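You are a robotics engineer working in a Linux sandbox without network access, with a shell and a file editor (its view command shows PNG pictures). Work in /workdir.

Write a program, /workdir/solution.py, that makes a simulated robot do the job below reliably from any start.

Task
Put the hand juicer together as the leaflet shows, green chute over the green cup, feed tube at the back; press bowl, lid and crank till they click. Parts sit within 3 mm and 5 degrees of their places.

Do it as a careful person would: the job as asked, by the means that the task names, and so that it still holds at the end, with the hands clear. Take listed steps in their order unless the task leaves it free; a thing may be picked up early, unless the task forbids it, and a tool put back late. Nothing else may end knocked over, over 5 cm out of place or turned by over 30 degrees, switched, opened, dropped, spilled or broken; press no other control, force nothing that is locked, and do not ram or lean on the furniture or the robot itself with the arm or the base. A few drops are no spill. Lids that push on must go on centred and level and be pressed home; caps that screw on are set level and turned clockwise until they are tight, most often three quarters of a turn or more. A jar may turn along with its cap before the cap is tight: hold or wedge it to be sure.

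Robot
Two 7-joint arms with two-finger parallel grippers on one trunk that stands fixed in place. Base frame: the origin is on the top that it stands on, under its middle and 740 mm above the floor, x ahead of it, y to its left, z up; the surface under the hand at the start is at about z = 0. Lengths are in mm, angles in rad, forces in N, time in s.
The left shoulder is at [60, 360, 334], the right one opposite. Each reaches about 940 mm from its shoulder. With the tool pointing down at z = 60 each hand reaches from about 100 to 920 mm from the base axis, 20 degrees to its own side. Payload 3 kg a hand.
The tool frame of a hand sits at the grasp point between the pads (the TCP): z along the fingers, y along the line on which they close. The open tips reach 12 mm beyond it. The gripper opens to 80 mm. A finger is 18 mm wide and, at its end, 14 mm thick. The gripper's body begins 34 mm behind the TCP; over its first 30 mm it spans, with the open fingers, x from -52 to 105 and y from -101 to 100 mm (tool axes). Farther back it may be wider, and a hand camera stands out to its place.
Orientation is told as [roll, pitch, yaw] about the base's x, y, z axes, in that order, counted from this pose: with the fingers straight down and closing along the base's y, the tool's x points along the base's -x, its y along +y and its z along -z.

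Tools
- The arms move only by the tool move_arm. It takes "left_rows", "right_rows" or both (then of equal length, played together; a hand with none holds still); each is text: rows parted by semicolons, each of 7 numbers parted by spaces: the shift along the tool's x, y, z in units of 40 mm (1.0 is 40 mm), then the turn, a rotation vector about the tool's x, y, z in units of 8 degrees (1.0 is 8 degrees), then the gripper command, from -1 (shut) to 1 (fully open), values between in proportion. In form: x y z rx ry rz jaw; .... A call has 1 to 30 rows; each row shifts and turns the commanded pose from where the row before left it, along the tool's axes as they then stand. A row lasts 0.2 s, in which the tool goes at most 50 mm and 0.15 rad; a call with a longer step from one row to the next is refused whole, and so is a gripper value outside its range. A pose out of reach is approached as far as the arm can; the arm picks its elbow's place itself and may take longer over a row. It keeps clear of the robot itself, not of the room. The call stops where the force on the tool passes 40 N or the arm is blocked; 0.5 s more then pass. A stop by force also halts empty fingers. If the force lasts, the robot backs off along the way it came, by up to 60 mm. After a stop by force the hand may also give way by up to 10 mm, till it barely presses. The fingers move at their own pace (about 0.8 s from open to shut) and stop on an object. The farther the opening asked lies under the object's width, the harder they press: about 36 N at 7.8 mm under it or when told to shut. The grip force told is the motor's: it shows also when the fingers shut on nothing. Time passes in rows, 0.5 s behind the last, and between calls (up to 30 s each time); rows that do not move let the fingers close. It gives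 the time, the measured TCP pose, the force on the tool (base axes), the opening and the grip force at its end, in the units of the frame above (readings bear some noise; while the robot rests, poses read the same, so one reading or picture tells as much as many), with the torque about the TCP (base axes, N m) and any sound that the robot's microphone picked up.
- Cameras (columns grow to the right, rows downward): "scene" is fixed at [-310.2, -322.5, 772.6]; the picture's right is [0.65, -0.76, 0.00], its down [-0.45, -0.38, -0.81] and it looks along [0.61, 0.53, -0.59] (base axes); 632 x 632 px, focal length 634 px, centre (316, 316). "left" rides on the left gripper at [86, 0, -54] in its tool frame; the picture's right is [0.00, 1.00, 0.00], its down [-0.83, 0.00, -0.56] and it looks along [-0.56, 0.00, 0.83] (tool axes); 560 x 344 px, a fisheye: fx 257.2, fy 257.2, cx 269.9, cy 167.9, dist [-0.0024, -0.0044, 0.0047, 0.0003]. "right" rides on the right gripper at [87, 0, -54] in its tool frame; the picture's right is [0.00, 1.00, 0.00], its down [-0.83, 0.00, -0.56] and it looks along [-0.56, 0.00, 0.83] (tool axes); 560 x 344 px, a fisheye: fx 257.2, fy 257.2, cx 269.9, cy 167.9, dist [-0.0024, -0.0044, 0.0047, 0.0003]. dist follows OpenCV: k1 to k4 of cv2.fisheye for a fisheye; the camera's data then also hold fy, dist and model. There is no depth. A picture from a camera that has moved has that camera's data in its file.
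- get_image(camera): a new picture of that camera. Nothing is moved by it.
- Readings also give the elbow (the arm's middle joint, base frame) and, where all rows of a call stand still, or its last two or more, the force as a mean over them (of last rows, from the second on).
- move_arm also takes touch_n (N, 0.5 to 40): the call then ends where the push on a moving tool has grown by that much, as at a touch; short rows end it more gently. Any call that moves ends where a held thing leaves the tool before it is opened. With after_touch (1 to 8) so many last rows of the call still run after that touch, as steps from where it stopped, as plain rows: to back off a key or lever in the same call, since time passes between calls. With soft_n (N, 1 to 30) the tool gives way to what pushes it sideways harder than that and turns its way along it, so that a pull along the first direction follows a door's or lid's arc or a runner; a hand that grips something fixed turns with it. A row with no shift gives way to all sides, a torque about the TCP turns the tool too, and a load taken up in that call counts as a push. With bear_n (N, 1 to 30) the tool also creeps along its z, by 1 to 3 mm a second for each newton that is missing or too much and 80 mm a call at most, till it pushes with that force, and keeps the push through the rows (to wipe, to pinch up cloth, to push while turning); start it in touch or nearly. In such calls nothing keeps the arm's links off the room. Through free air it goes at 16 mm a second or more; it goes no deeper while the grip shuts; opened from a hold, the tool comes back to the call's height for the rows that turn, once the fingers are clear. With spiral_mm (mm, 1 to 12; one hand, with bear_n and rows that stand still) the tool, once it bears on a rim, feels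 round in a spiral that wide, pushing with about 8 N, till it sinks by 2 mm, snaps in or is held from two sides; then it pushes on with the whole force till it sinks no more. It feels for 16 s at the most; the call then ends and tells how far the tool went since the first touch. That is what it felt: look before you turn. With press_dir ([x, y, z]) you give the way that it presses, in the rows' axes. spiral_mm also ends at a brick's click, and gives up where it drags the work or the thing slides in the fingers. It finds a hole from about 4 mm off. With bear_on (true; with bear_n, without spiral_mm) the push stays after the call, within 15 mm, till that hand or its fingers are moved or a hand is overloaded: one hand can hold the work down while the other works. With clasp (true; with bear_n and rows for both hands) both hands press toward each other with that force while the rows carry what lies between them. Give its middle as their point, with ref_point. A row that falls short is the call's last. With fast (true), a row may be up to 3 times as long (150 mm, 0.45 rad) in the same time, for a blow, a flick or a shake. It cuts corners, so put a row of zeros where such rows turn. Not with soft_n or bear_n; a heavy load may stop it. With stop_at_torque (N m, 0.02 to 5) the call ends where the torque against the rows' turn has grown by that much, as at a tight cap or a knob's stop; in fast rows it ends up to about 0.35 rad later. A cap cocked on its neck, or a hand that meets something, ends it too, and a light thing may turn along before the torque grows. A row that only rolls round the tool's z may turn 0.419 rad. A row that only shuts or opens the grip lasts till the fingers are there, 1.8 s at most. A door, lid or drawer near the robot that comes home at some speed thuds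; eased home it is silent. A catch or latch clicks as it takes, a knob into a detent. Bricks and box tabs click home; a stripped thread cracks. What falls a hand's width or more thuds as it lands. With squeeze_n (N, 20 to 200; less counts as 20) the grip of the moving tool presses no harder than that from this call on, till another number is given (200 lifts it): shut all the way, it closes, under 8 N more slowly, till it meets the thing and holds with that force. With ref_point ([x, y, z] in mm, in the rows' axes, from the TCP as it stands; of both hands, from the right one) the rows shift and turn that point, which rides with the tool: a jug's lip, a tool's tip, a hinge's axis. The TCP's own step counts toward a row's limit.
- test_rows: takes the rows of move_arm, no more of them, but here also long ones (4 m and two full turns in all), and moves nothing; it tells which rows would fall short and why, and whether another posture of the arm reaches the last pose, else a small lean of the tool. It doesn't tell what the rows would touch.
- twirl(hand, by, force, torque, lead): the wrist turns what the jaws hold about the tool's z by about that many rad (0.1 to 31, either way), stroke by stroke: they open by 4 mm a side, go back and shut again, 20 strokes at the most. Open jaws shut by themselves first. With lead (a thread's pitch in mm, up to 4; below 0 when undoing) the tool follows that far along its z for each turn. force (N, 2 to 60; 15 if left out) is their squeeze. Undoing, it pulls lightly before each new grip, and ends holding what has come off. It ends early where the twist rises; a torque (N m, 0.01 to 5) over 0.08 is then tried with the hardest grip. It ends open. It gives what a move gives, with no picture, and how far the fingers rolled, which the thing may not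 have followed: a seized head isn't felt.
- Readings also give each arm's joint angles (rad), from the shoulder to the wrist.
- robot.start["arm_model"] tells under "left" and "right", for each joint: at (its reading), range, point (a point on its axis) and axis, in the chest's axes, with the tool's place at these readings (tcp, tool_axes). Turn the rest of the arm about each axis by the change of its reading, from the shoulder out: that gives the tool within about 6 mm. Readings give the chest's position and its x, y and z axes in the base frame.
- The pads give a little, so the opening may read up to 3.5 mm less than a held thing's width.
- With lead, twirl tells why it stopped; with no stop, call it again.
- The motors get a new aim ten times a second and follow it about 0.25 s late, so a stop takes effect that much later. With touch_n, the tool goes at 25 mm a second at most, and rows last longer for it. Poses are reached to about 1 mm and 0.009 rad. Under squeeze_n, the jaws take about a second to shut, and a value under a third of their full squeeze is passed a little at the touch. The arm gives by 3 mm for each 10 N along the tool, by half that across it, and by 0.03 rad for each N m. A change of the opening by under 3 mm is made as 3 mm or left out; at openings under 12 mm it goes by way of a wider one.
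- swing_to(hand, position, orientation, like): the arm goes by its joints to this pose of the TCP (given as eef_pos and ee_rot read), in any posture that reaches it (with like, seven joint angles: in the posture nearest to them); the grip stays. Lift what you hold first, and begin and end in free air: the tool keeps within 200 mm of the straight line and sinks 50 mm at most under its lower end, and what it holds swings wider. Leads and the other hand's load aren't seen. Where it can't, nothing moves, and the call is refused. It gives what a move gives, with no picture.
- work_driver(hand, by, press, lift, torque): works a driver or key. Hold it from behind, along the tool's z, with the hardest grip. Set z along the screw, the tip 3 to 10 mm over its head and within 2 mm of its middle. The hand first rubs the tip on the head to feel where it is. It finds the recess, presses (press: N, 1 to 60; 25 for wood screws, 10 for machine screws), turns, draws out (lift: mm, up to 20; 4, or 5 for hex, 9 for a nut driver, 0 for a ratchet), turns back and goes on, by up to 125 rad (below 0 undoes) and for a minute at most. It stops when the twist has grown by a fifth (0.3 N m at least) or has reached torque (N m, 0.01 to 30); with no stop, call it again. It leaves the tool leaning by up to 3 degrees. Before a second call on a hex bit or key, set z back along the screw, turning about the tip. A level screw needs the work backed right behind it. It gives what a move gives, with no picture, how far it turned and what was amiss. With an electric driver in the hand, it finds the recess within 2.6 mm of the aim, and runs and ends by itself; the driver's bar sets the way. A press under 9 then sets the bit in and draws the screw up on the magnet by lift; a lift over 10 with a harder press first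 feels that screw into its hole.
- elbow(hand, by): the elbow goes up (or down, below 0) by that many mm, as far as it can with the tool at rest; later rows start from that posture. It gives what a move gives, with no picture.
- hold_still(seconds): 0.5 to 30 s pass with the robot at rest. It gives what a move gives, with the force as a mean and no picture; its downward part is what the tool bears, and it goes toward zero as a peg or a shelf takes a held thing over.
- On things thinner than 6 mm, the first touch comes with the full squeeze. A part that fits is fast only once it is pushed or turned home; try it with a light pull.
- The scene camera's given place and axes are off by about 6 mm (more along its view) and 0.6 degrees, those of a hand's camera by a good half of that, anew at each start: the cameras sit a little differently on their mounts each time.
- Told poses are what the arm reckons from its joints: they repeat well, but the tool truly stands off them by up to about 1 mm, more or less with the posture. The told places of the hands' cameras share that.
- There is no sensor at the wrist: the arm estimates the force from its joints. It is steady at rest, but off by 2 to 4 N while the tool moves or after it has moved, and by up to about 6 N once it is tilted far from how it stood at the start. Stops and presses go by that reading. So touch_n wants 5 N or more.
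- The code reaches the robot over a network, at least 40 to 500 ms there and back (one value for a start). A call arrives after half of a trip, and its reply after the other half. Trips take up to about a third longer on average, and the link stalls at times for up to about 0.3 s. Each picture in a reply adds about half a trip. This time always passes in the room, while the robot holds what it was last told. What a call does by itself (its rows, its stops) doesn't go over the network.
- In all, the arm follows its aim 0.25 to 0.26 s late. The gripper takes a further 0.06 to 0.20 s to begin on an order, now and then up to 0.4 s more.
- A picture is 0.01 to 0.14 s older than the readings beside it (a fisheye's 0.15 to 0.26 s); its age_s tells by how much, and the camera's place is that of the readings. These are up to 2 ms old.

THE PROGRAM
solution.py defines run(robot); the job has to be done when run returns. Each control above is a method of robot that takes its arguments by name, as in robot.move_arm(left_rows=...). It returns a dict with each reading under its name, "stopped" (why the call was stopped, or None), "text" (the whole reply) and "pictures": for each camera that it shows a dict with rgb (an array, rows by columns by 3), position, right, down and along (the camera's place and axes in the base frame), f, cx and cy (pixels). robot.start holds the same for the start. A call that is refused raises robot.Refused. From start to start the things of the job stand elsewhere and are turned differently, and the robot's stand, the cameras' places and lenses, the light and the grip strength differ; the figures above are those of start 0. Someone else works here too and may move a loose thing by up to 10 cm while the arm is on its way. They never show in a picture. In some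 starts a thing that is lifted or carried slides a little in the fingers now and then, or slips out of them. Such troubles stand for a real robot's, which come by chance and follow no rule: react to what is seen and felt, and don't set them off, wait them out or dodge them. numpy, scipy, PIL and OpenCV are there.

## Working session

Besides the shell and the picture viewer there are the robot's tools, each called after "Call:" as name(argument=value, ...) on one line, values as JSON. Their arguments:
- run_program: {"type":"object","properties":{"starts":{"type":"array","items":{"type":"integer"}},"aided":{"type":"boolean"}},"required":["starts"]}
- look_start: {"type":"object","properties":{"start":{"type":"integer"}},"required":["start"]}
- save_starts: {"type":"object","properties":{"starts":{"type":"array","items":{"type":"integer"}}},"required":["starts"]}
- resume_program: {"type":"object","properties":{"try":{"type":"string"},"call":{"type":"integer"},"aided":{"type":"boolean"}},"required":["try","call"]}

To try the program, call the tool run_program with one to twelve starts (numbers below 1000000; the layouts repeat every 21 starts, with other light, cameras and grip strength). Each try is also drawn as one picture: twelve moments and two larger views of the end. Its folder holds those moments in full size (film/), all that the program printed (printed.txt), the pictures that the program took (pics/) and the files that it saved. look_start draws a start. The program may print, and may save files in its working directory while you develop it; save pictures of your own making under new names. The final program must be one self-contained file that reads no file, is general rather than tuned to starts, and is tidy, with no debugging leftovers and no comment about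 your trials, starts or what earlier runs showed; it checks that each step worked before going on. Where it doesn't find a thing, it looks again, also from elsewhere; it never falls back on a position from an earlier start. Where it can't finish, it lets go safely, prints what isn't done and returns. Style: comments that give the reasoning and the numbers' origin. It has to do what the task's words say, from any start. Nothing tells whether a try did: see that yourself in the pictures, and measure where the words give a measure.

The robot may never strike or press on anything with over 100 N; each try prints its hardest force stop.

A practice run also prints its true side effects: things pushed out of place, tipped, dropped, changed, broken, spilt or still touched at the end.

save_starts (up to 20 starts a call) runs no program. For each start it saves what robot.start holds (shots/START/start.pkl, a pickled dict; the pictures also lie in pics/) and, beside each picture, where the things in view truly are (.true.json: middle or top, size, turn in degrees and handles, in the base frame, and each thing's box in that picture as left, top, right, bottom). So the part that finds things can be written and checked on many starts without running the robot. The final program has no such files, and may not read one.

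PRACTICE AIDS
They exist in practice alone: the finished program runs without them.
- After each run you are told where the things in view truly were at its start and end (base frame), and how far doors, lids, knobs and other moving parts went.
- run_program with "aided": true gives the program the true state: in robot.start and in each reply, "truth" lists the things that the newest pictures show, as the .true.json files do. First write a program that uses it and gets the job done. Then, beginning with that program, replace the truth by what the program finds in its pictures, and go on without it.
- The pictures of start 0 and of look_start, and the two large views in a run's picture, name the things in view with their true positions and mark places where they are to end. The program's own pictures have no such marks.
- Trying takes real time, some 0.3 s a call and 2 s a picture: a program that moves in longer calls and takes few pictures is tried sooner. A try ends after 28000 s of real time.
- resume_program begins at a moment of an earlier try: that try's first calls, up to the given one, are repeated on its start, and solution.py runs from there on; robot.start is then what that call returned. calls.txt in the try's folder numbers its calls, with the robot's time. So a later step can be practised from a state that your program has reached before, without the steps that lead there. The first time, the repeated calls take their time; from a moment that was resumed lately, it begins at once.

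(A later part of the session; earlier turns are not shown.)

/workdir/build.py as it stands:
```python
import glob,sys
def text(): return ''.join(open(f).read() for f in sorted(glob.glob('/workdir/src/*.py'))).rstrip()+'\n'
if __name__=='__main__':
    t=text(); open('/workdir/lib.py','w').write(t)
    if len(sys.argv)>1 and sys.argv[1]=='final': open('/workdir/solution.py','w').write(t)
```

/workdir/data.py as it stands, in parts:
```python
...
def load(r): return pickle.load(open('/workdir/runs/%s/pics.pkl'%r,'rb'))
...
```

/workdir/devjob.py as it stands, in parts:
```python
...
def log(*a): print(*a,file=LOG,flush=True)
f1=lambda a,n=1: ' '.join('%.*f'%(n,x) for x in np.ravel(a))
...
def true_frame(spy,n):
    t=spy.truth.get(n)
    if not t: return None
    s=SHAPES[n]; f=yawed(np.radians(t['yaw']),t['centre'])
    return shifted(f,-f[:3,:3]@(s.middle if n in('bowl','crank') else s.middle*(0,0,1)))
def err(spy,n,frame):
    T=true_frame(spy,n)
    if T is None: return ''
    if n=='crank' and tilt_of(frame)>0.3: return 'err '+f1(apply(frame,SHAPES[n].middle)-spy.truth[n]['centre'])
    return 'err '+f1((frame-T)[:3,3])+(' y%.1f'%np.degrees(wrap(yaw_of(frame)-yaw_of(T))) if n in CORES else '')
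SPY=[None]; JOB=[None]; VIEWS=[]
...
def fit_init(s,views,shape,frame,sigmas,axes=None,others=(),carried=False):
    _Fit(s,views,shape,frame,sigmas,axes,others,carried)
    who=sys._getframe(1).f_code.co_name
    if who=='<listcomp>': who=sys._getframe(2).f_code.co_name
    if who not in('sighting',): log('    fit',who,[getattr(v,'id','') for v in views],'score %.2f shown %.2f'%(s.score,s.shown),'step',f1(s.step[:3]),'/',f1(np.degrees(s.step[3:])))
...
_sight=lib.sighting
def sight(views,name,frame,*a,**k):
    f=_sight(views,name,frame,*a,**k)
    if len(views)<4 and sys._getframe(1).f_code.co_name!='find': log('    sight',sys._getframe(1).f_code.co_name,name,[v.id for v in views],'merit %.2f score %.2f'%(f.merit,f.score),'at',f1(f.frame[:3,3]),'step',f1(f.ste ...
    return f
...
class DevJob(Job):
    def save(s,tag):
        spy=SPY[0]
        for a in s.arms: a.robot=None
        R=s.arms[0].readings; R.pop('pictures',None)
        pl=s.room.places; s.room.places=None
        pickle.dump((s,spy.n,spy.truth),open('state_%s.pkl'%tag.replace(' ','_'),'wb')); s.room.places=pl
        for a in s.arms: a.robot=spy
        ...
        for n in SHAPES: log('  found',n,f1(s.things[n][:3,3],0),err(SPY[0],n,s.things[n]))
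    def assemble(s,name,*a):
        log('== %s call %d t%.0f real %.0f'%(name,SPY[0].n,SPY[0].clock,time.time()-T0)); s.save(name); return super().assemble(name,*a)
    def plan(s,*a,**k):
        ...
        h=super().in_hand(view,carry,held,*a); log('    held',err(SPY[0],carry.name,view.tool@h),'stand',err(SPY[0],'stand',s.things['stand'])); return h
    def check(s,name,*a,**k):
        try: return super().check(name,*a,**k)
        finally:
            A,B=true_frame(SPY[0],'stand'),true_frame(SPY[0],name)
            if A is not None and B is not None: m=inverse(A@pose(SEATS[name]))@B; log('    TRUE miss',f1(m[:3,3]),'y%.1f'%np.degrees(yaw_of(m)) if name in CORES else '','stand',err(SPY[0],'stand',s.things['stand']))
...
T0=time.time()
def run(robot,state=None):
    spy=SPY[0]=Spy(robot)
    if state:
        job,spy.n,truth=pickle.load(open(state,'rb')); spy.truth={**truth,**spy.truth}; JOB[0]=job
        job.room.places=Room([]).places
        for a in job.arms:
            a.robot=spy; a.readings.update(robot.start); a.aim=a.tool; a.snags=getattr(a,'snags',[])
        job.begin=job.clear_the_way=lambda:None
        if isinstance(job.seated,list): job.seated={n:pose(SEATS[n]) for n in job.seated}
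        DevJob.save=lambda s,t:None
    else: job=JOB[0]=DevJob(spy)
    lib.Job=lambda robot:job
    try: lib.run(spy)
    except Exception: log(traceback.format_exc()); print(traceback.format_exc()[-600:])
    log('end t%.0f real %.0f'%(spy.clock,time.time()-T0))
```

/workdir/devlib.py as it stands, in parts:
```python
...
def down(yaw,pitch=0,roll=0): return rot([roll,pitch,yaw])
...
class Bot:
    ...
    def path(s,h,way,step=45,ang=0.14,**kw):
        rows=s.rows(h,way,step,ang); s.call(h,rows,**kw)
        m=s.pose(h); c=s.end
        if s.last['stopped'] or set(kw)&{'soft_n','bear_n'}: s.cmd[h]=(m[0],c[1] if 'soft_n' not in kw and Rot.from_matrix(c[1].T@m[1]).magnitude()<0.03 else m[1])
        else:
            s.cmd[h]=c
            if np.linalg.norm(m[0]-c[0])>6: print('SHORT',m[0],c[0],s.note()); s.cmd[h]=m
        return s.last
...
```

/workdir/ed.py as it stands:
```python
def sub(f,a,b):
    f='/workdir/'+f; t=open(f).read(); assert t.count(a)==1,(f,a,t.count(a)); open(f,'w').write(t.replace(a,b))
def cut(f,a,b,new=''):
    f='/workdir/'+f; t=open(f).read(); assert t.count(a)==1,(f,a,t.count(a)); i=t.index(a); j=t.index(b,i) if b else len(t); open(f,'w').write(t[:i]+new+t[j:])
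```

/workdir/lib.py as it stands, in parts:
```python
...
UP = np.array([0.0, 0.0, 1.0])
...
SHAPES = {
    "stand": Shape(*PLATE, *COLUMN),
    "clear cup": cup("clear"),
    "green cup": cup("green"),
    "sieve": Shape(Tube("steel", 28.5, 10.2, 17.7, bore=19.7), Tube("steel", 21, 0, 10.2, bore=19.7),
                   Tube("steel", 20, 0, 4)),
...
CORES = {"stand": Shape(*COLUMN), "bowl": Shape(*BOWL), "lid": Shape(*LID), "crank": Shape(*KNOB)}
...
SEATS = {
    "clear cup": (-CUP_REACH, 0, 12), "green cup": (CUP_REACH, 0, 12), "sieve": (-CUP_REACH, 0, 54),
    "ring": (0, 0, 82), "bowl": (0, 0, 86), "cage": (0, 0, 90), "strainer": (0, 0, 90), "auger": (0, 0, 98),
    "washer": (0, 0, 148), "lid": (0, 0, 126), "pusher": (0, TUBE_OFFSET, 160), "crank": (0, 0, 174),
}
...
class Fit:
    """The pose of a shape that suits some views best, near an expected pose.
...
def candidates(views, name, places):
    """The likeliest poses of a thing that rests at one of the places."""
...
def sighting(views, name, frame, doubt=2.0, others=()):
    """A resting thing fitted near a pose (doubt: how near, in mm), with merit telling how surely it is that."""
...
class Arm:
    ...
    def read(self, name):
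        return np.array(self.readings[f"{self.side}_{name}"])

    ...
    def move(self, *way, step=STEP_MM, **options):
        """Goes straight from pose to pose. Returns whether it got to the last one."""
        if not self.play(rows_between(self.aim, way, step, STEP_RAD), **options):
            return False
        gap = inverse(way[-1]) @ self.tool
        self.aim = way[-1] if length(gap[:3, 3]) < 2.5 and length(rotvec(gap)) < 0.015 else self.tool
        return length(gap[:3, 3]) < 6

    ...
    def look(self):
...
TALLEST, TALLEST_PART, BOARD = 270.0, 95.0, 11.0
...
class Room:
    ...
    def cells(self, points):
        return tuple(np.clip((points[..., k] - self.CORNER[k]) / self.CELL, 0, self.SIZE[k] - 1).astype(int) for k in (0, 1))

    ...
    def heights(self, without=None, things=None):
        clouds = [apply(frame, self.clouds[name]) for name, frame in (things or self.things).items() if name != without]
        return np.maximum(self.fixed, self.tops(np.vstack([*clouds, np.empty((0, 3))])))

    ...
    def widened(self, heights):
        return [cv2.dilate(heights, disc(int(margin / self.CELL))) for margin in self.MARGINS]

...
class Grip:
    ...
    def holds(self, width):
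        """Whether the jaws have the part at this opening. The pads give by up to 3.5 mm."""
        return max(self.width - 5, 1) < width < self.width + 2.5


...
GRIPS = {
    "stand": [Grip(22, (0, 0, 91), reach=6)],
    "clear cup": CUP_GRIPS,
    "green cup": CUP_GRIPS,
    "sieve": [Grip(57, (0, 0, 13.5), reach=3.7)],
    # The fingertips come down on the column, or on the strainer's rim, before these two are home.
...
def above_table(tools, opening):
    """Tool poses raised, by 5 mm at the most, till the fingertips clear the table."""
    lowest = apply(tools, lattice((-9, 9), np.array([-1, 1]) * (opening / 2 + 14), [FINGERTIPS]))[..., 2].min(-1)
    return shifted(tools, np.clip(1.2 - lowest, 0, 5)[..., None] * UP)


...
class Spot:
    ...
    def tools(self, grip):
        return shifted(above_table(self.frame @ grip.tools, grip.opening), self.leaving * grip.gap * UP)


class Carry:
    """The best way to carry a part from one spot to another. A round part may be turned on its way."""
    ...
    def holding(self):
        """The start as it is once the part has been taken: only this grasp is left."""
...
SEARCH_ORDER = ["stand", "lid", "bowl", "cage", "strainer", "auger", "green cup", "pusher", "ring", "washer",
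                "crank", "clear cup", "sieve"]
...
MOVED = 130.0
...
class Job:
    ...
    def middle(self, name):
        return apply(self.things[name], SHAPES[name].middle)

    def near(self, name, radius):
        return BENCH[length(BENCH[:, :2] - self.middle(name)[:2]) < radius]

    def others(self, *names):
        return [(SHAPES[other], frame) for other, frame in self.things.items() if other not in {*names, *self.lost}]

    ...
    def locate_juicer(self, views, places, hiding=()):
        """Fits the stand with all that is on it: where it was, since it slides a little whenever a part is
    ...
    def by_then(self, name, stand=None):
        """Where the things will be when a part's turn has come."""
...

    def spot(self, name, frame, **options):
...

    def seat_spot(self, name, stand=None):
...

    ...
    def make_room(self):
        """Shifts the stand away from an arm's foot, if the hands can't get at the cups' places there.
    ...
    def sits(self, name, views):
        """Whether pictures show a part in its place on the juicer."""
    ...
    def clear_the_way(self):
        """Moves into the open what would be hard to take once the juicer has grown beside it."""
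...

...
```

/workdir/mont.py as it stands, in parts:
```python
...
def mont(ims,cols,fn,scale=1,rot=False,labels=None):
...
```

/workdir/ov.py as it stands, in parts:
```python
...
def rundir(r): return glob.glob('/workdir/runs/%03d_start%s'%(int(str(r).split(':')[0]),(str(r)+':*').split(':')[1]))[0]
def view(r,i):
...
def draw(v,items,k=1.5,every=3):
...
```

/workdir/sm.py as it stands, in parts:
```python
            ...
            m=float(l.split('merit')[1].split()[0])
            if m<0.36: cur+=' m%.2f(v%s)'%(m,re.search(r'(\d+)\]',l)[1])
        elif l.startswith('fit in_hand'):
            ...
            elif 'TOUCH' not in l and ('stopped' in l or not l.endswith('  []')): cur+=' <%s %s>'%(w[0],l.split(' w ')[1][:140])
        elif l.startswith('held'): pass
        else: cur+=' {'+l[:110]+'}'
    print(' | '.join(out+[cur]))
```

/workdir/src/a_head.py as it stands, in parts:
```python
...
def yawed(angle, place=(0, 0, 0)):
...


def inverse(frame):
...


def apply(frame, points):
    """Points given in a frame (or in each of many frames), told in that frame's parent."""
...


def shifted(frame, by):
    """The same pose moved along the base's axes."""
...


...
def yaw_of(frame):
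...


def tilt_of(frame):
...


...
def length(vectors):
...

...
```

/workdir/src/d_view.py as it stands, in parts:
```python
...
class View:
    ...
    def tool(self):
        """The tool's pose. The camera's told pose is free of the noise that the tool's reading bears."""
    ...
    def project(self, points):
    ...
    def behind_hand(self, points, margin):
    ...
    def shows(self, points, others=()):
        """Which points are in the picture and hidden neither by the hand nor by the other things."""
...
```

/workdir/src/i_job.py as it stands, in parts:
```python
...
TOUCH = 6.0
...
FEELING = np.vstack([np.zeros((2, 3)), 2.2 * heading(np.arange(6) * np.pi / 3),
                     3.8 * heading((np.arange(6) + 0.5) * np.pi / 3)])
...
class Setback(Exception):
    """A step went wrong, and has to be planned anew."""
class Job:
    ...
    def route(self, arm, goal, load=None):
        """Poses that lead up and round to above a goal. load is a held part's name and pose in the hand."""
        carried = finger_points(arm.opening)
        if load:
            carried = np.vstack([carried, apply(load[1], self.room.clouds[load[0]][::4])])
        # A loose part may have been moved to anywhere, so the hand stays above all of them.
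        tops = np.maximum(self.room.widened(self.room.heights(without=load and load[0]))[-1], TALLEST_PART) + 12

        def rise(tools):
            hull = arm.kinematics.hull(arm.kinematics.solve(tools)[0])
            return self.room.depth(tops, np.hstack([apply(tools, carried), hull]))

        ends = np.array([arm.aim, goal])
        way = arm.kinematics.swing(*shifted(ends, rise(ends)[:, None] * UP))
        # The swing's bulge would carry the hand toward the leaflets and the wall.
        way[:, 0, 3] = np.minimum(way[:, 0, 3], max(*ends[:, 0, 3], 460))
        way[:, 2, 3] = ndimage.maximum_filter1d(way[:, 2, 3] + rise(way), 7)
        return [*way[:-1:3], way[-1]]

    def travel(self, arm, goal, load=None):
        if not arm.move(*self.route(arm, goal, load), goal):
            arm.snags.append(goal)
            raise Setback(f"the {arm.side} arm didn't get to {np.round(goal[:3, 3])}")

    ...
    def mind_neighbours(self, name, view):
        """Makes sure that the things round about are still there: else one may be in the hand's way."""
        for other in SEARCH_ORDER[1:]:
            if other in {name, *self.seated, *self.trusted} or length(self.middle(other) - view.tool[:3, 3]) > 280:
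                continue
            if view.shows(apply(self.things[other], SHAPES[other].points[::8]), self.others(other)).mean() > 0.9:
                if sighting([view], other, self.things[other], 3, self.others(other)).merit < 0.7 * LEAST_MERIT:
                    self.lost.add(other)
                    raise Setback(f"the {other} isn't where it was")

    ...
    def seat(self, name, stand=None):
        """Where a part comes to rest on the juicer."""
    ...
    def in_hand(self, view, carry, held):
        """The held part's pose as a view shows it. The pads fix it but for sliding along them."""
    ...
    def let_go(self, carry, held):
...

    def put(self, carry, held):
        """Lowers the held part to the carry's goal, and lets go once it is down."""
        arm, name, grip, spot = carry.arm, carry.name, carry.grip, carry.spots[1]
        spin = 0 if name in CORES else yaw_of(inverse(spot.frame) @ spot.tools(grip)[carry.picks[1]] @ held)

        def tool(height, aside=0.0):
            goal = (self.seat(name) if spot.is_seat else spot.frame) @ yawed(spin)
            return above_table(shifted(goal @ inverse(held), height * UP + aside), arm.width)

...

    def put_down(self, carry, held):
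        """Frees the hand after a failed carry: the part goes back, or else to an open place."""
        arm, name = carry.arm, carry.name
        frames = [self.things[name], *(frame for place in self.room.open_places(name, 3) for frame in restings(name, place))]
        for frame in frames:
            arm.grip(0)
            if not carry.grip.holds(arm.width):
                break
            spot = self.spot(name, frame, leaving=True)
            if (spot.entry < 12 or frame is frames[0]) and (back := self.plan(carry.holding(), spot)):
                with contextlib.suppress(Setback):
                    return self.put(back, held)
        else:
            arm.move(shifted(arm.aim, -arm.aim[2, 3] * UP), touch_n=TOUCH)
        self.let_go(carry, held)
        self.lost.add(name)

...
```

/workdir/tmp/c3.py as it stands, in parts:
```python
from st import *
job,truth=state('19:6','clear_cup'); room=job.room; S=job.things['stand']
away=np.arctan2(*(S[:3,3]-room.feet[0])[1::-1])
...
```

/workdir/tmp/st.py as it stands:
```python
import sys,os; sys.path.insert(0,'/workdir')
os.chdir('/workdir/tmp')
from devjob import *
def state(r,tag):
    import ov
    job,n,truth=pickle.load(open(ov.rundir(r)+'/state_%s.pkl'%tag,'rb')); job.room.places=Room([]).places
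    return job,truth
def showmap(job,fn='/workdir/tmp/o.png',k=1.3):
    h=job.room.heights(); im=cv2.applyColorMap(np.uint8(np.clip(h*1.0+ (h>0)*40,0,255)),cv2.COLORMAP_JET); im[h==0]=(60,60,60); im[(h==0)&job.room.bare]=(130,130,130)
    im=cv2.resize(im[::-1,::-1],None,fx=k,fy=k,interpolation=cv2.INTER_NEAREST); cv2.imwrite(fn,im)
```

```bash
cd /workdir && python3 - <<'E'
from ed import *
sub('devjob.py',"""    def check(s,name,*a,**k):
        try: return super().check(name,*a,**k)""","""    def sits(s,name,*a,**k):
        try:
            r=super().sits(name,*a,**k)
            if not r: log('  !! NOT SITTING')
            return r""")
sub('devjob.py',"""time.time()-T0)); s.save(name); return""","""time.time()-T0)); s.save(name+'' if not os.path.exists('state_%s.pkl'%name.replace(' ','_')) else name+str(SPY[0].n)); return""")
sub('devjob.py',"""    def assemble(s,name,*a):""","""    def clear_the_way(s):
        log('== clear call %d t%.0f real %.0f'%(SPY[0].n,SPY[0].clock,time.time()-T0)); s.save('clear%d'%SPY[0].n); return super().clear_the_way()
    def find(s,name,views,places):
        r=super().find(name,views,places)
        if len(views)<16 or len(VIEWS)>16: log('  refind',name,[v.id for v in views][-2:],r,*([f1(s.things[name][:3,3],0),'tilt %.1f'%tilt_of(s.things[name]),err(SPY[0],name,s.things[name])] if r else []))
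        return r
    def assemble(s,name,*a):""")
sub('devjob.py',"""        job.begin=job.clear_the_way=lambda:None
""","""        job.begin=lambda:None
        if 'state_clear' not in state or 'clear_cup' in state and not clear: job.clear_the_way=lambda:None
        patch(job)
""")
sub('devjob.py',"def run(robot,state=None):","""def patch(job):
    for k in ('lost','trusted'): job.__dict__.setdefault(k,set())
    for a in job.arms: a.__dict__.setdefault('clicked',False)
def run(robot,state=None,clear=False):""")
sub('devjob.py',"""    if who=='<listcomp>': who=sys._getframe(2).f_code.co_name""","""    if who in('<listcomp>','<genexpr>'): who=sys._getframe(2).f_code.co_name""")
sub('devjob.py',"""    if len(views)<4 and sys._getframe(1).f_code.co_name!='find':""","""    who=sys._getframe(1).f_code.co_name
    if len(views)<4 and who not in('find','<listcomp>') and (who!='mind_neighbours' or f.merit<0.2):""")
sub('tmp/st.py',"    return job,truth","    patch(job); return job,truth")
E
cat > tmp/c6.py <<'E'
from st import *
import ov,devjob,time
devjob.log=lambda *a: None
class S: truth={}
SPY[0]=S
job,truth=state('19:9','clear_cup')
for i in (22,26):
    job,truth=state('19:9','clear_cup'); v=ov.view('19:9',i); t=time.time(); S.truth=v.truth
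    print(job.locate_juicer([v],job.near('stand',MOVED)),err(S,'stand',job.things['stand']),time.time()-t)
V=[ov.view('19:0',i) for i in (68,69)]; S.truth=V[1].truth
for vs in (V[:1],V):
    f=lib.sighting.__globals__['_sight'](vs,'crank',V[0].things['crank'],3) if 0 else devjob._sight(vs,'crank',V[0].things['crank'],3)
    print(f.score,f.merit,f.frame[2].round(3),err(S,'crank',f.frame))
job,truth=state('19:6','clear_cup'); t=time.time()
def plan(a,b):
    c=Carry(a,b); print('stand carry',c.cost,c.arm.side,b.frame[:3,3],np.degrees(yaw_of(b.frame)-yaw_of(a.frame))); job.things['stand']=b.frame
job.plan=plan; job.make_room(); print(time.time()-t)
for n in SEATS:
    c=Carry(job.spot(n,job.things[n],things=job.by_then(n)),job.seat_spot(n)); print(n,'%.1f'%c.cost,c.cost<99 and (c.arm.side,GRIPS[n].index(c.grip),c.picks))
E
cat > tmp/c7.py <<'E'
from st import *
import ov,devjob,time,glob
devjob.log=lambda *a: None
job,truth=state('19:0','clear_cup')
for r in ('19:0','15:5','19:9'):
  out=[]
  for i in range(16,len(glob.glob(ov.rundir(r)+'/v*.pkl'))):
    v=ov.view(r,i)
    if v.width<17 : continue
    job.things.clear(); job.things.update(v.things)
    for o in SEARCH_ORDER[1:]:
        if length((job.middle(o)-v.things['stand'][:3,3])[:2])<100 or length(job.middle(o)-v.tool[:3,3])>280: continue
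        if length((job.middle(o)-v.tool[:3,3])[:2])<45: continue
        if v.shows(apply(job.things[o],SHAPES[o].points[::8]),job.others(o)).mean()>0.9:
            m=devjob._sight([v],o,job.things[o],3,job.others(o)).merit
            m2=devjob._sight([v],o,shifted(job.things[o],(30,40,0)),3,job.others(o)).merit
            out.append('%d%s %.2f/%.2f'%(i,o[:7],m,m2))
  print(r,' '.join(out))
E
cd tmp; python3 c7.py > c7.txt 2>&1 & python3 c6.py; wait; cat c7.txt
```

```text
False err 56.3 -10.8 -1.4 y-4.9 2.7042577266693115
False err 56.3 -10.8 -1.4 y-4.9 1.9919507503509521
0.6284143488732206 0.4975611676787958 [ 0.05  1.   -0.    6.72] err -0.8 0.1 -0.4
0.5830698393448449 0.48109055295999115 [ 0.05  1.   -0.    7.15] err -0.5 0.2 -0.1
stand carry 3.0352789826119233 right [328.08 392.21   0.32] -24.064227395494576
46.852312326431274
clear cup 6.1 ('left', 1, [(np.int64(5), np.int64(23)), (np.int64(5), np.int64(8))])
green cup 1.4 ('right', 0, [(np.int64(0), np.int64(6)), (np.int64(0), np.int64(13))])
sieve 5.6 ('right', 0, [(np.int64(3), np.int64(23)), (np.int64(3), np.int64(21))])
ring 4.6 ('left', 0, [(np.int64(3), np.int64(14)), (np.int64(3), np.int64(2))])
bowl 3.7 ('left', 0, [(np.int64(7), np.int64(5)), (np.int64(7), np.int64(5))])
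cage 4.7 ('left', 0, [(np.int64(6), np.int64(0)), (np.int64(6), np.int64(3))])
strainer 3.4 ('left', 0, [(np.int64(3), np.int64(2)), (np.int64(3), np.int64(2))])
auger 1.9 ('right', 0, [(np.int64(2), np.int64(6)), (np.int64(2), np.int64(9))])
washer 3.2 ('right', 0, [(np.int64(1), np.int64(13)), (np.int64(1), np.int64(0))])
lid 3.5 ('left', 0, [(np.int64(3), np.int64(4)), (np.int64(3), np.int64(4))])
pusher 2.4 ('right', 0, [(np.int64(2), np.int64(5)), (np.int64(2), np.int64(7))])
crank 1.5 ('right', 0, [(np.int64(16), np.int64(0)), (np.int64(16), np.int64(0))])
19:0 16green c 0.38/0.04 16crank 0.40/0.03 17crank 0.41/0.05 19lid 0.22/0.05 19bowl 0.43/0.07 19crank 0.53/0.04 20ring 0.47/0.04 20crank 0.38/0.08 21crank 0.40/0.12 23straine 0.47/0.09 23auger 0.35/0.05 23clear c 0.41/0.12 23sieve 0.56/0.07 24washer 0.44/0.01 25washer 0.44/0.01 26ring 0.39/0.02 26washer 0.28/0.02 27cage 0.40/0.03 27ring 0.43/0.03 27washer 0.32/0.01 30ring 0.39/0.00 30washer 0.44/0.01 31straine 0.48/0.07 31ring 0.40/0.05 31washer 0.44/0.01 32auger 0.35/0.00 34cage 0.36/0.00 34ring 0.25/0.04 35straine 0.40/0.08 35ring 0.34/0.04 36crank 0.41/0.05 37crank 0.44/0.06 38straine 0.46/0.10 38ring 0.00/0.04 38washer 0.42/0.02 39straine 0.45/0.08 39washer 0.44/0.01 40lid 0.37/0.08 41lid 0.33/0.09 43auger 0.29/0.05 44straine 0.46/0.11 44washer 0.32/0.00 45straine 0.47/0.11 45washer 0.30/0.01 47auger 0.28/0.06 50straine 0.06/0.07 52washer 0.42/0.01 58washer 0.01/0.02
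15:5 16pusher 0.53/0.03 16sieve 0.41/0.00 17pusher 0.57/0.03 17sieve 0.41/0.00 19straine 0.46/0.05 19auger 0.33/0.04 19ring 0.51/0.03 20crank 0.36/0.13 22pusher 0.53/0.02 22ring 0.52/0.06 22washer 0.56/0.03 23auger 0.42/0.09 23pusher 0.51/0.02 23ring 0.45/0.04 23washer 0.53/0.02 24straine 0.49/0.12 24pusher 0.48/0.02 25pusher 0.51/0.03 26cage 0.33/0.03 26straine 0.48/0.03 26ring 0.41/0.00 26washer 0.57/0.10 27cage 0.35/0.02 27straine 0.49/0.05 27ring 0.46/0.00 27washer 0.57/0.02 28lid 0.39/0.06 28washer 0.61/0.02 29washer 0.62/0.01 30straine 0.48/0.00 30ring 0.00/0.03 30washer 0.55/0.02 31straine 0.48/0.00 31auger 0.42/0.05 31washer 0.55/0.02 39straine 0.47/0.04 39crank 0.40/0.08 40pusher 0.51/0.02 42straine 0.04/0.02 42washer 0.59/0.02 43auger 0.46/0.03 43washer 0.60/0.04 44crank 0.45/0.23 48crank 0.35/0.11
19:9 16washer 0.45/0.03 16crank 0.42/0.06 17crank 0.40/0.12 19green c 0.51/0.03 19pusher 0.52/0.02 19crank 0.38/0.03 19clear c 0.34/0.09 20auger 0.41/0.05 20green c 0.47/0.00 21lid 0.36/0.07 21green c 0.45/0.00 22ring 0.45/0.00 22washer 0.47/0.12 23green c 0.38/0.00 24auger 0.41/0.09 24green c 0.49/0.03 25auger 0.42/0.07 25green c 0.45/0.05 26ring 0.47/0.02 26washer 0.51/0.12 27green c 0.52/0.04 28auger 0.41/0.08 28green c 0.48/0.03 29auger 0.44/0.07 29green c 0.55/0.05 30ring 0.54/0.02 30washer 0.47/0.11 32auger 0.41/0.06 32green c 0.43/0.00 33lid 0.37/0.09 33green c 0.52/0.00 34ring 0.49/0.00 34washer 0.50/0.09 36auger 0.39/0.08 36green c 0.46/0.03 37auger 0.41/0.07 37green c 0.51/0.07 38ring 0.49/0.02 38washer 0.49/0.12 39green c 0.37/0.05 40auger 0.41/0.06 40green c 0.44/0.00 41lid 0.32/0.07 41green c 0.45/0.00 42ring 0.47/0.02 42washer 0.52/0.12 43green c 0.45/0.00
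```

```bash
cd /workdir && sed -i 's/.merit < 0.7 \* LEAST_MERIT/.merit < LEAST_MERIT/' src/i_job.py && python3 build.py && cat > tmp/c8.py <<'E'
from st import *
import ov,devjob,time
from mont import mont
devjob.log=lambda *a: None
class S: truth={}
job,truth=state('19:9','clear_cup'); ims=[]
for i in (22,23):
    v=ov.view('19:9',i); S.truth=v.truth
    C=candidates([v],'stand',job.near('stand',MOVED))
    for c in C: print(i,err(S,'stand',c))
    T=true_frame(S,'stand'); f=Fit([v],SHAPES['stand'],T,[2,2,.7,.003,.003,.02]); print(f.score,f.shown,v.project(apply(T,[CORES['stand'].middle])),v.behind_hand(apply(T,[CORES['stand'].middle]),2))
    ims.append(ov.draw(v,[(SHAPES['stand'],f.frame)]))
mont(ims,2,'/workdir/tmp/o.png',1)
E
cd tmp; python3 c8.py
```

```text
22 err 1.3 28.3 -0.0 y-129.6
22 err 63.7 65.9 0.0 y64.1
22 err 110.7 42.3 0.0 y-2.6
22 err -5.3 103.4 -0.0 y98.9
22 err -26.4 93.0 0.0 y160.0
22 err 47.8 60.2 0.0 y-113.7
0.6554586982569038 0.5802371541501976 [[295.41  16.39]] [False]
23 err -35.4 -105.2 0.0 y-34.8
23 err -15.9 -119.9 -0.0 y56.3
23 err -51.2 -94.5 0.0 y-156.4
0.7014253958833767 0.2974683544303797 [[463.88 359.7 ]] [ True]
```

View /workdir/tmp/o.png

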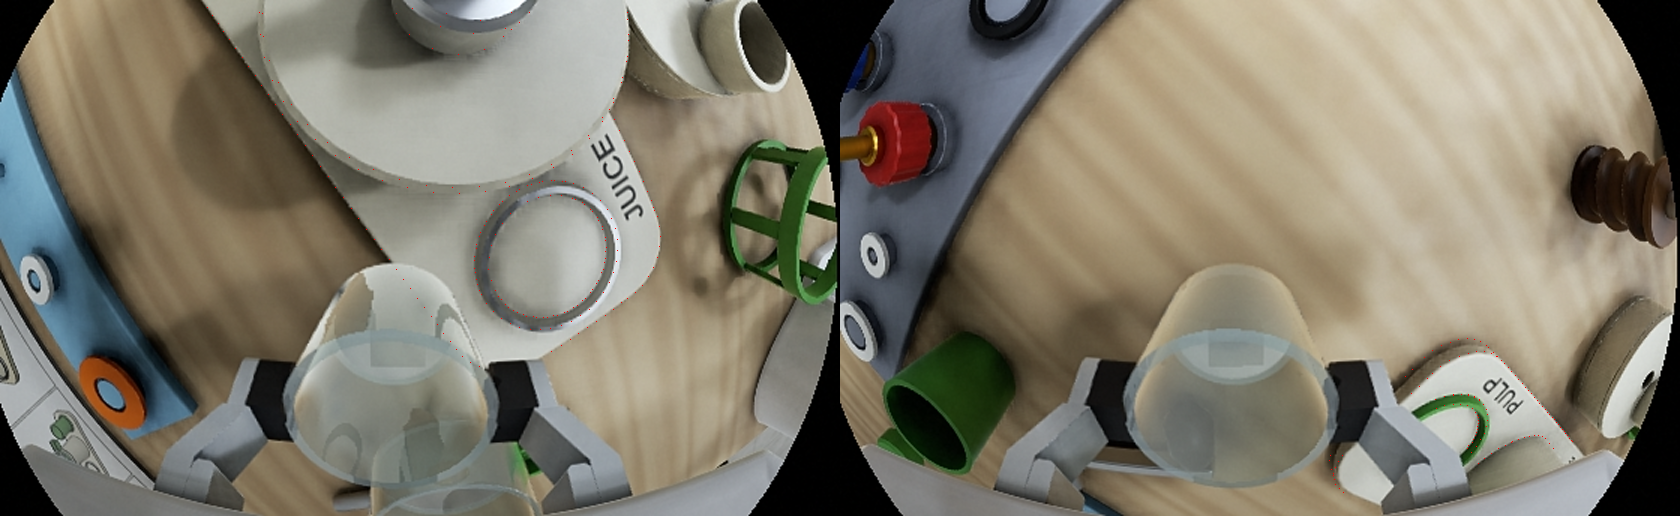

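```bash
cd /workdir && python3 - <<'E'
from ed import *
sub('src/i_job.py','''        # A loose part may have been moved to anywhere, so the hand stays above all of them.
        tops = np.maximum(self.room.widened(self.room.heights(without=load and load[0]))[-1], TALLEST_PART) + 12
''','''        # Things may have been moved, so the hand stays above all loose parts, and widely above the juicer.
        tops = np.maximum(self.room.widened(self.room.heights(without=load and load[0]))[-1], TALLEST_PART) + 12
        if "stand" in self.things:
            around = length(self.room.places - self.things["stand"][:3, 3]) < MOVED
            tops[around] = np.maximum(tops[around], tops[self.room.cells(self.things["stand"][:3, 3])])
''')
sub('src/i_job.py','''    def travel(self, arm, goal, load=None):
        if not arm.move(*self.route(arm, goal, load), goal):
''','''    def travel(self, arm, goal, load=None):
        """Goes to a goal or, with a load, to above it."""
        if not arm.move(*self.route(arm, goal, load), *[goal][bool(load):]):
''')
cut('src/i_job.py','    def put(self, carry, held):','    def put_down(','''    def sight_goal(self, carry, held):
        """Looks at the held part and at where it is to go. Returns its pose in the hand."""
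        arm, name = carry.arm, carry.name
        for rise in (130, 0):
            view = arm.look()
            if not carry.grip.holds(arm.width):
                raise Setback(f"the {name} has slipped out")
            held = self.in_hand(view, carry, held)
            if not carry.spots[1].is_seat or self.locate_juicer([view], self.near("stand", MOVED)):
                return held
            arm.move(shifted(arm.aim, rise * UP))
        self.lost.add("stand")
        raise Setback("the stand isn't where it was")

    def put(self, carry, held):
        """Lowers the held part to the carry's goal, and lets go once it is down."""
        arm, name, grip, spot = carry.arm, carry.name, carry.grip, carry.spots[1]
        spin = 0 if name in CORES else yaw_of(inverse(spot.frame) @ spot.tools(grip)[carry.picks[1]] @ held)

        def tool(height, aside=0.0):
            goal = (self.seat(name) if spot.is_seat else spot.frame) @ yawed(spin)
            return above_table(shifted(goal @ inverse(held), height * UP + aside), arm.width)

        def left_to_go():
            return (arm.tool - tool(0))[2, 3]

        self.travel(arm, tool(spot.entry + 12), (name, held))
        held = self.sight_goal(carry, held)
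        if spot.is_seat and length((self.seat(name) - spot.frame)[:3, 3]) > 10:
            if not (onward := self.plan(carry.holding(), self.seat_spot(name))):
                raise Setback("the stand has moved")
            return self.put(onward, held)
        for tried, aside in enumerate(FEELING if spot.is_seat else FEELING[:1]):
            # The camera's errors cancel best where the part is close to its seat.
            if tried or left_to_go() > spot.entry + 35:
                arm.move(shifted(arm.aim, (spot.entry + 12 - left_to_go()) * UP) if tried else tool(spot.entry + 12))
                held = self.sight_goal(carry, held)
            # A stop takes 0.25 s, so the stretch where the part may meet a rim is gone at 10 mm a second.
            low = max(spot.entry - 8, -1.5)
            arm.move(tool(spot.entry + 8, aside))
            if arm.move(tool(low, aside), step=2, touch_n=TOUCH) and low > -1.5:
                arm.move(tool(-1.5, aside), touch_n=TOUCH)
            if left_to_go() < grip.gap + 1:
                return self.let_go(carry, held)
        arm.snags.append(tool(0))
        raise Setback(f"the {name} doesn't go down into its place")

''')
t=open('sm.py').read()
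t=t.replace("elif l.startswith('held'): pass","elif l.startswith('held'): pass\n        elif l.startswith('refind'): cur+=' {'+l+'}'")
t=t.replace("cur+=' m%.2f(v%s)'%(m,","cur+=' m%s%.2f(v%s)'%(w[2][:4] if 'neigh' in l else '',m,")
open('sm.py','w').write(t)
E
python3 build.py; cat > tmp/c8.py <<'E'
from st import *
import ov,devjob,time
devjob.log=lambda *a: None
class S: truth={}
for i in (16,17,18,19,20,21):
    job,truth=state('19:9','clear_cup'); v=ov.view('19:9',i); t=time.time(); S.truth=v.truth
    print(i,job.locate_juicer([v],job.near('stand',MOVED)),err(S,'stand',job.things['stand']),v.project(apply(true_frame(S,'stand'),[CORES['stand'].middle])).round(),time.time()-t)
E
cd tmp; python3 c8.py; cd ..; cat solution.py
```

```text
16 True err -0.0 0.1 -0.1 y0.2 [[466. 264.]] 1.2337367534637451
17 True err 0.5 -0.3 -0.0 y0.1 [[469. 287.]] 1.4286909103393555
18 False err 56.3 -10.8 -1.4 y-4.9 [[-80. 240.]] 0.1576251983642578
19 False err 56.3 -10.8 -1.4 y-4.9 [[-56. 165.]] 1.2941474914550781
20 True err 0.1 0.2 -0.4 y0.0 [[429. 303.]] 1.3362257480621338
21 False err 56.3 -10.8 -1.4 y-4.9 [[452. 340.]] 1.357909917831421
import sys; sys.path.insert(0,'/workdir')
import devjob
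def run(robot): devjob.run(robot)
```

Call:
run_program(starts=[6], aided=true)

```text
start 6: the program ran to its end; ended at 162 s after 77 calls; force stops 0; side effects: none; picture: runs/020_start6/film.png
truly, at the start (base frame, mm): juicer stand middle [287.0, 402.0, 58.0], turned -18.0 degrees; clear juice cup middle [355.0, 206.0, 26.0], turned 64.0 degrees; green pulp cup middle [390.0, 104.0, 26.0], turned -78.0 degrees; pip sieve middle [92.0, 144.0, 9.0], turned -38.0 degrees; orange sealing ring middle [493.0, 413.0, 20.0], turned -92.0 degrees; green wiper cage middle [184.0, 605.0, 26.0], turned -56.0 degrees; steel strainer middle [284.0, 551.0, 31.0], turned 177.0 degrees; brown auger middle [203.0, 225.0, 48.0], turned 59.0 degrees; white thrust washer middle [490.0, 338.0, 20.0], turned -92.0 degrees; green pusher middle [522.0, 89.0, 16.0], turned 94.0 degrees; juicing bowl middle [491.0, 654.0, 23.0], turned -179.0 degrees; juicer lid middle [349.0, 690.0, 26.0], turned -96.0 degrees; crank middle [486.0, 227.0, 39.0], turned -92.0 degrees; white cartridge middle [341.0, 810.0, 44.0], turned -90.0 degrees; black cartridge middle [441.0, 810.0, 44.0], turned -90.0 degrees; large white ring middle [458.0, 22.0, 20.0], turned -90.0 degrees
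truly, at the end (base frame, mm): juicer stand middle [322.0, 398.0, 58.0], turned -23.0 degrees; clear juice cup middle [355.0, 206.0, 26.0], turned 64.0 degrees; green pulp cup middle [390.0, 104.0, 26.0], turned -78.0 degrees; pip sieve middle [92.0, 144.0, 9.0], turned -38.0 degrees; orange sealing ring middle [493.0, 413.0, 20.0], turned -92.0 degrees; green wiper cage middle [184.0, 605.0, 26.0], turned -56.0 degrees; steel strainer middle [284.0, 551.0, 31.0], turned 177.0 degrees; brown auger middle [203.0, 225.0, 48.0], turned 59.0 degrees; white thrust washer middle [490.0, 338.0, 20.0], turned -92.0 degrees; green pusher middle [522.0, 89.0, 16.0], turned 94.0 degrees; juicing bowl middle [491.0, 654.0, 23.0], turned -179.0 degrees; juicer lid middle [349.0, 690.0, 26.0], turned -96.0 degrees; crank middle [486.0, 227.0, 39.0], turned -92.0 degrees; leaflet middle [642.0, -250.0, 133.0], turned -90.0 degrees; large white ring middle [458.0, -42.0, 20.0], turned -90.0 degrees; swivel spout middle [473.0, -289.0, 45.0], turned 180.0 degrees
Trying again, as the right arm didn't get to [ 458. -400.  460.].
Trying again, as the right arm didn't get to [ 458. -400.  460.].
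Trying again, as the right arm didn't get to [ 458. -400.  460.].
Trying again, as the right arm didn't get to [ 458. -400.  460.].
Trying again, as the right arm didn't get to [ 458. -400.  460.].
Trying again, as the right arm didn't get to [ 458. -400.  460.].
Trying again, as the right arm didn't get to [ 458. -400.  460.].
Trying again, as the right arm didn't get to [ 458. -400.  460.].
Not done: the right arm didn't get to [ 458. -400.  460.].
Traceback (most recent call last):
  File "/workdir/devjob.py", line 110, in run
    try: lib.run(spy)
         ~~~~~~~^^^^^
  File "/workdir/lib.py", line 1794, in run
    job.finish()
    ~~~~~~~~~~^^
  File "/workdir/lib.py", line 1783, in finish
    self.travel(self.busy, self.busy.station(*PARKING[self.busy.side]))
    ~~~~~~~~~~~^^^^^^^^^^^^^^^^^^^^^^^^^^^^^^^^^^^^^^^^^^^^^^^^^^^^^^^^
  File "/workdir/lib.py", line 1345, in travel
    raise Setback(f"the {arm.side} arm didn't get to {np.round(goal[:3, 3])}")
lib.Setback: the right arm didn't get to [ 458. -400.  460.]
```

Call:
run_program(starts=[9], aided=true)

```text
start 9: the program ran to its end; ended at 364 s after 184 calls; force stops 1, the hardest at 40 N; side effects: wf ring2 was pushed out of place; picture: runs/021_start9/film.png
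truly, at the start (base frame, mm): juicer stand middle [319.0, 65.0, 58.0], turned -89.0 degrees; clear juice cup middle [292.0, -132.0, 26.0], turned -78.0 degrees; green pulp cup middle [416.0, -202.0, 26.0], turned -97.0 degrees; pip sieve middle [143.0, -251.0, 9.0], turned 92.0 degrees; orange sealing ring middle [480.0, 121.0, 20.0], turned -90.0 degrees; green wiper cage middle [116.0, 205.0, 26.0], turned -81.0 degrees; steel strainer middle [365.0, 370.0, 31.0], turned 20.0 degrees; brown auger middle [123.0, -49.0, 48.0], turned -67.0 degrees; white thrust washer middle [481.0, 46.0, 20.0], turned -90.0 degrees; green pusher middle [533.0, -219.0, 16.0], turned 177.0 degrees; juicing bowl middle [343.0, 256.0, 23.0], turned 175.0 degrees; juicer lid middle [146.0, 85.0, 26.0], turned -2.0 degrees; crank middle [465.0, 12.0, 18.0], turned -3.0 degrees; leaflet middle [643.0, 62.0, 133.0], turned -88.0 degrees; leaflet middle [642.0, -550.0, 133.0], turned -90.0 degrees; large white ring middle [458.0, -342.0, 20.0], turned -90.0 degrees
truly, at the end (base frame, mm): juicer stand middle [319.0, 65.0, 58.0], turned -89.0 degrees; clear juice cup middle [317.0, 151.0, 38.0], turned -63.0 degrees; green pulp cup middle [321.0, -22.0, 38.0], turned -66.0 degrees; pip sieve middle [143.0, -251.0, 9.0], turned 92.0 degrees; orange sealing ring middle [481.0, 119.0, 20.0], turned -88.0 degrees; green wiper cage middle [116.0, 205.0, 26.0], turned -81.0 degrees; steel strainer middle [365.0, 370.0, 31.0], turned 20.0 degrees; brown auger middle [123.0, -49.0, 48.0], turned -67.0 degrees; white thrust washer middle [483.0, 44.0, 20.0], turned -89.0 degrees; green pusher middle [533.0, -219.0, 16.0], turned 177.0 degrees; juicing bowl middle [343.0, 256.0, 23.0],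 turned 175.0 degrees; juicer lid middle [146.0, 85.0, 26.0], turned -2.0 degrees; crank middle [381.0, -119.0, 9.0], turned 135.0 degrees; leaflet middle [642.0, -550.0, 133.0], turned -90.0 degrees; large white ring middle [458.0, -342.0, 20.0], turned -90.0 degrees; small white ring middle [393.0, -342.0, 20.0], turned -90.0 degrees
Trying again, as the sieve has moved.
Trying again, as the sieve has moved.
Trying again, as the hand didn't get down to the sieve.
Trying again, as the sieve has moved.
Trying again, as the hand didn't get down to the sieve.
Trying again, as the sieve has moved.
Trying again, as the left arm didn't get to [318. 152. 100.].
Trying again, as the sieve has moved.
Not done: the sieve has moved.
```

```bash
cd /workdir; ls -la --time-style=full-iso runs/02*/v000.pkl runs/02*/log.txt; python3 sm.py 20 21
```

```text
-rw-r--r-- 1 agent agent   5617 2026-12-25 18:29:41.800097358 +0000 runs/020_start6/log.txt
-rw-r--r-- 1 agent agent 581682 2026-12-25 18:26:15.603909696 +0000 runs/020_start6/v000.pkl
-rw-r--r-- 1 agent agent   8794 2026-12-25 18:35:47.879753033 +0000 runs/021_start9/log.txt
-rw-r--r-- 1 agent agent 581797 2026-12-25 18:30:29.493377659 +0000 runs/021_start9/v000.pkl
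020_start6: | clear#53 [stand to 328 392 0]R 0.3/0.3 m0.27(v16) {refind stand [16] True 286 401 -0 tilt 0.0 err -0.5 -1.0 -0.4 y-0.6} m0.29(v17) {refind stand [16, 17] True 287 401 0 tilt 0.0 err -0.3 -1.1 0.2 y-0.7} m0.20(v18) fit_ne[18]0.47 fit_ne[18]0.48 fit_ne[18]0.25 fit_ne[18]0.16 fit_ne[18]0.10 fit_ne[18]0.15 {refind stand [18] True 321 397 0 tilt 0.0 err -0.7 -1.4 0.2 y0.1} | clear c#68 <#69 38.5 stopped in row 22 (right hand): the arm was blocked (forearm on something outside)  ['the right forearm leant on something, up to 113 N> !!the right arm didn't get to [ 458. -400.  460.] | clear c#69 <#70 38.5 stopped in row 3 (right hand): the arm was blocked (forearm on something outside)  ['the right forearm leant on something, up to 80 N']> !!the right arm didn't get to [ 458. -400.  460.] | clear c#70 <#71 38.5 stopped in row 3 (right hand): the arm was blocked (forearm on something outside)  ['the right forearm leant on something, up to 75 N']> !!the right arm didn't get to [ 458. -400.  460.] | clear c#71 <#72 38.5 stopped in row 3 (right hand): the arm was blocked (forearm on something outside)  ['the right forearm leant on something, up to 29 N']> !!the right arm didn't get to [ 458. -400.  460.] | clear c#72 <#73 38.5 stopped in row 3 (right hand): the arm was blocked (forearm on something outside)  ['the right forearm leant on something, up to 35 N']> !!the right arm didn't get to [ 458. -400.  460.] | clear c#73 <#74 38.5 stopped in row 3 (right hand): the arm was blocked (forearm on something outside)  ['the right forearm leant on something, up to 23 N']> !!the right arm didn't get to [ 458. -400.  460.] | clear c#74 <#75 38.5 stopped in row 3 (right hand): the arm was blocked (forearm on something outside)  ['the right forearm leant on something, up to 25 N']>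 !!the right arm didn't get to [ 458. -400.  460.] | clear c#75 <#76 38.5 stopped in row 3 (right hand): the arm was blocked (forearm on something outside)  ['the right forearm leant on something, up to 48 N']> !!the right arm didn't get to [ 458. -400.  460.] <#77 38.5 stopped in row 3 (right hand): the arm was blocked (forearm on something outside)  ['the right forearm leant on something, up to 51 N']> !!the right arm didn't get to [ 458. -400.  460.] {Traceback (most recent call last):} {File "/workdir/devjob.py", line 110, in run} {try: lib.run(spy)} {~~~~~~~^^^^^} {File "/workdir/lib.py", line 1794, in run} {job.finish()} {~~~~~~~~~~^^} {File "/workdir/lib.py", line 1783, in finish} {self.travel(self.busy, self.busy.station(*PARKING[self.busy.side]))} {~~~~~~~~~~~^^^^^^^^^^^^^^^^^^^^^^^^^^^^^^^^^^^^^^^^^^^^^^^^^^^^^^^^} {File "/workdir/lib.py", line 1345, in travel} {raise Setback(f"the {arm.side} arm didn't get to {np.round(goal[:3, 3])}")} {lib.Setback: the right arm didn't get to [ 458. -400.  460.]} {end t162 real 212}
021_start9: found sieve 307 723 -0 err 163.5 974.2 -0.5 | clear#53 [crank to 434 -123 7]R1 0.2/0.4 | clear c#75 R 0.3/0.3 | green c#97 R 0.0/0.0 | sieve#119 L 0.3/0.3 m0.19(v31) {refind sieve [31] True 307 722 -1 tilt 0.0 err 163.7 973.1 -0.9} !!the sieve has moved | sieve#125 L 0.3/0.3 m0.17(v32) {refind sieve [32] True 311 724 -1 tilt 0.0 err 167.5 975.5 -0.8} !!the sieve has moved | sieve#130 L 0.3/0.3 m0.24(v33) {refind sieve [33] True 311 723 -1 tilt 0.0 err 167.7 974.5 -1.6} m0.30(v34) {refind sieve [33, 34] True 312 724 -3 tilt 0.0 err 168.5 975.2 -2.7} <#139 72.9 stopped in row 2 (left hand): the force on the tool passed its limit at 40 N (the readings are from after the stop)  []> !!the hand didn't get down to the sieve | sieve#139 L 0.3/0.3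 m0.23(v35) {refind sieve [35] True 298 723 -0 tilt 0.0 err 155.0 973.7 -0.6} !!the sieve has moved | sieve#144 L 0.3/0.3 m0.31(v36) m0.29(v37) {refind sieve [36, 37] True 298 724 -0 tilt 0.0 err 155.4 974.8 -0.5} !!the hand didn't get down to the sieve | sieve#153 L 0.3/0.3 m0.19(v38) {refind sieve [38] True 307 717 -0 tilt 0.0 err 163.8 967.7 -0.3} !!the sieve has moved | sieve#158 L 0.3/0.3 m0.24(v39) {refind sieve [39] True 306 716 -1 tilt 0.0 err 163.0 967.5 -0.9} m0.17(v40) {refind sieve [39, 40] True 307 715 0 tilt 0.0 err 164.4 966.0 0.0} <#169 36.2 stopped in row 2 (left hand): the held thing left the tool  []> !!the left arm didn't get to [318. 152. 100.] {refind sieve [41, 42] True 293 737 -0 tilt 0.0 err 149.6 988.5 -0.2} | sieve#178 L 0.3/0.3 m0.28(v43) {refind sieve [43] True 293 729 1 tilt 0.0 err 149.6 979.9 0.5} !!the sieve has moved {end t364 real 329}
```

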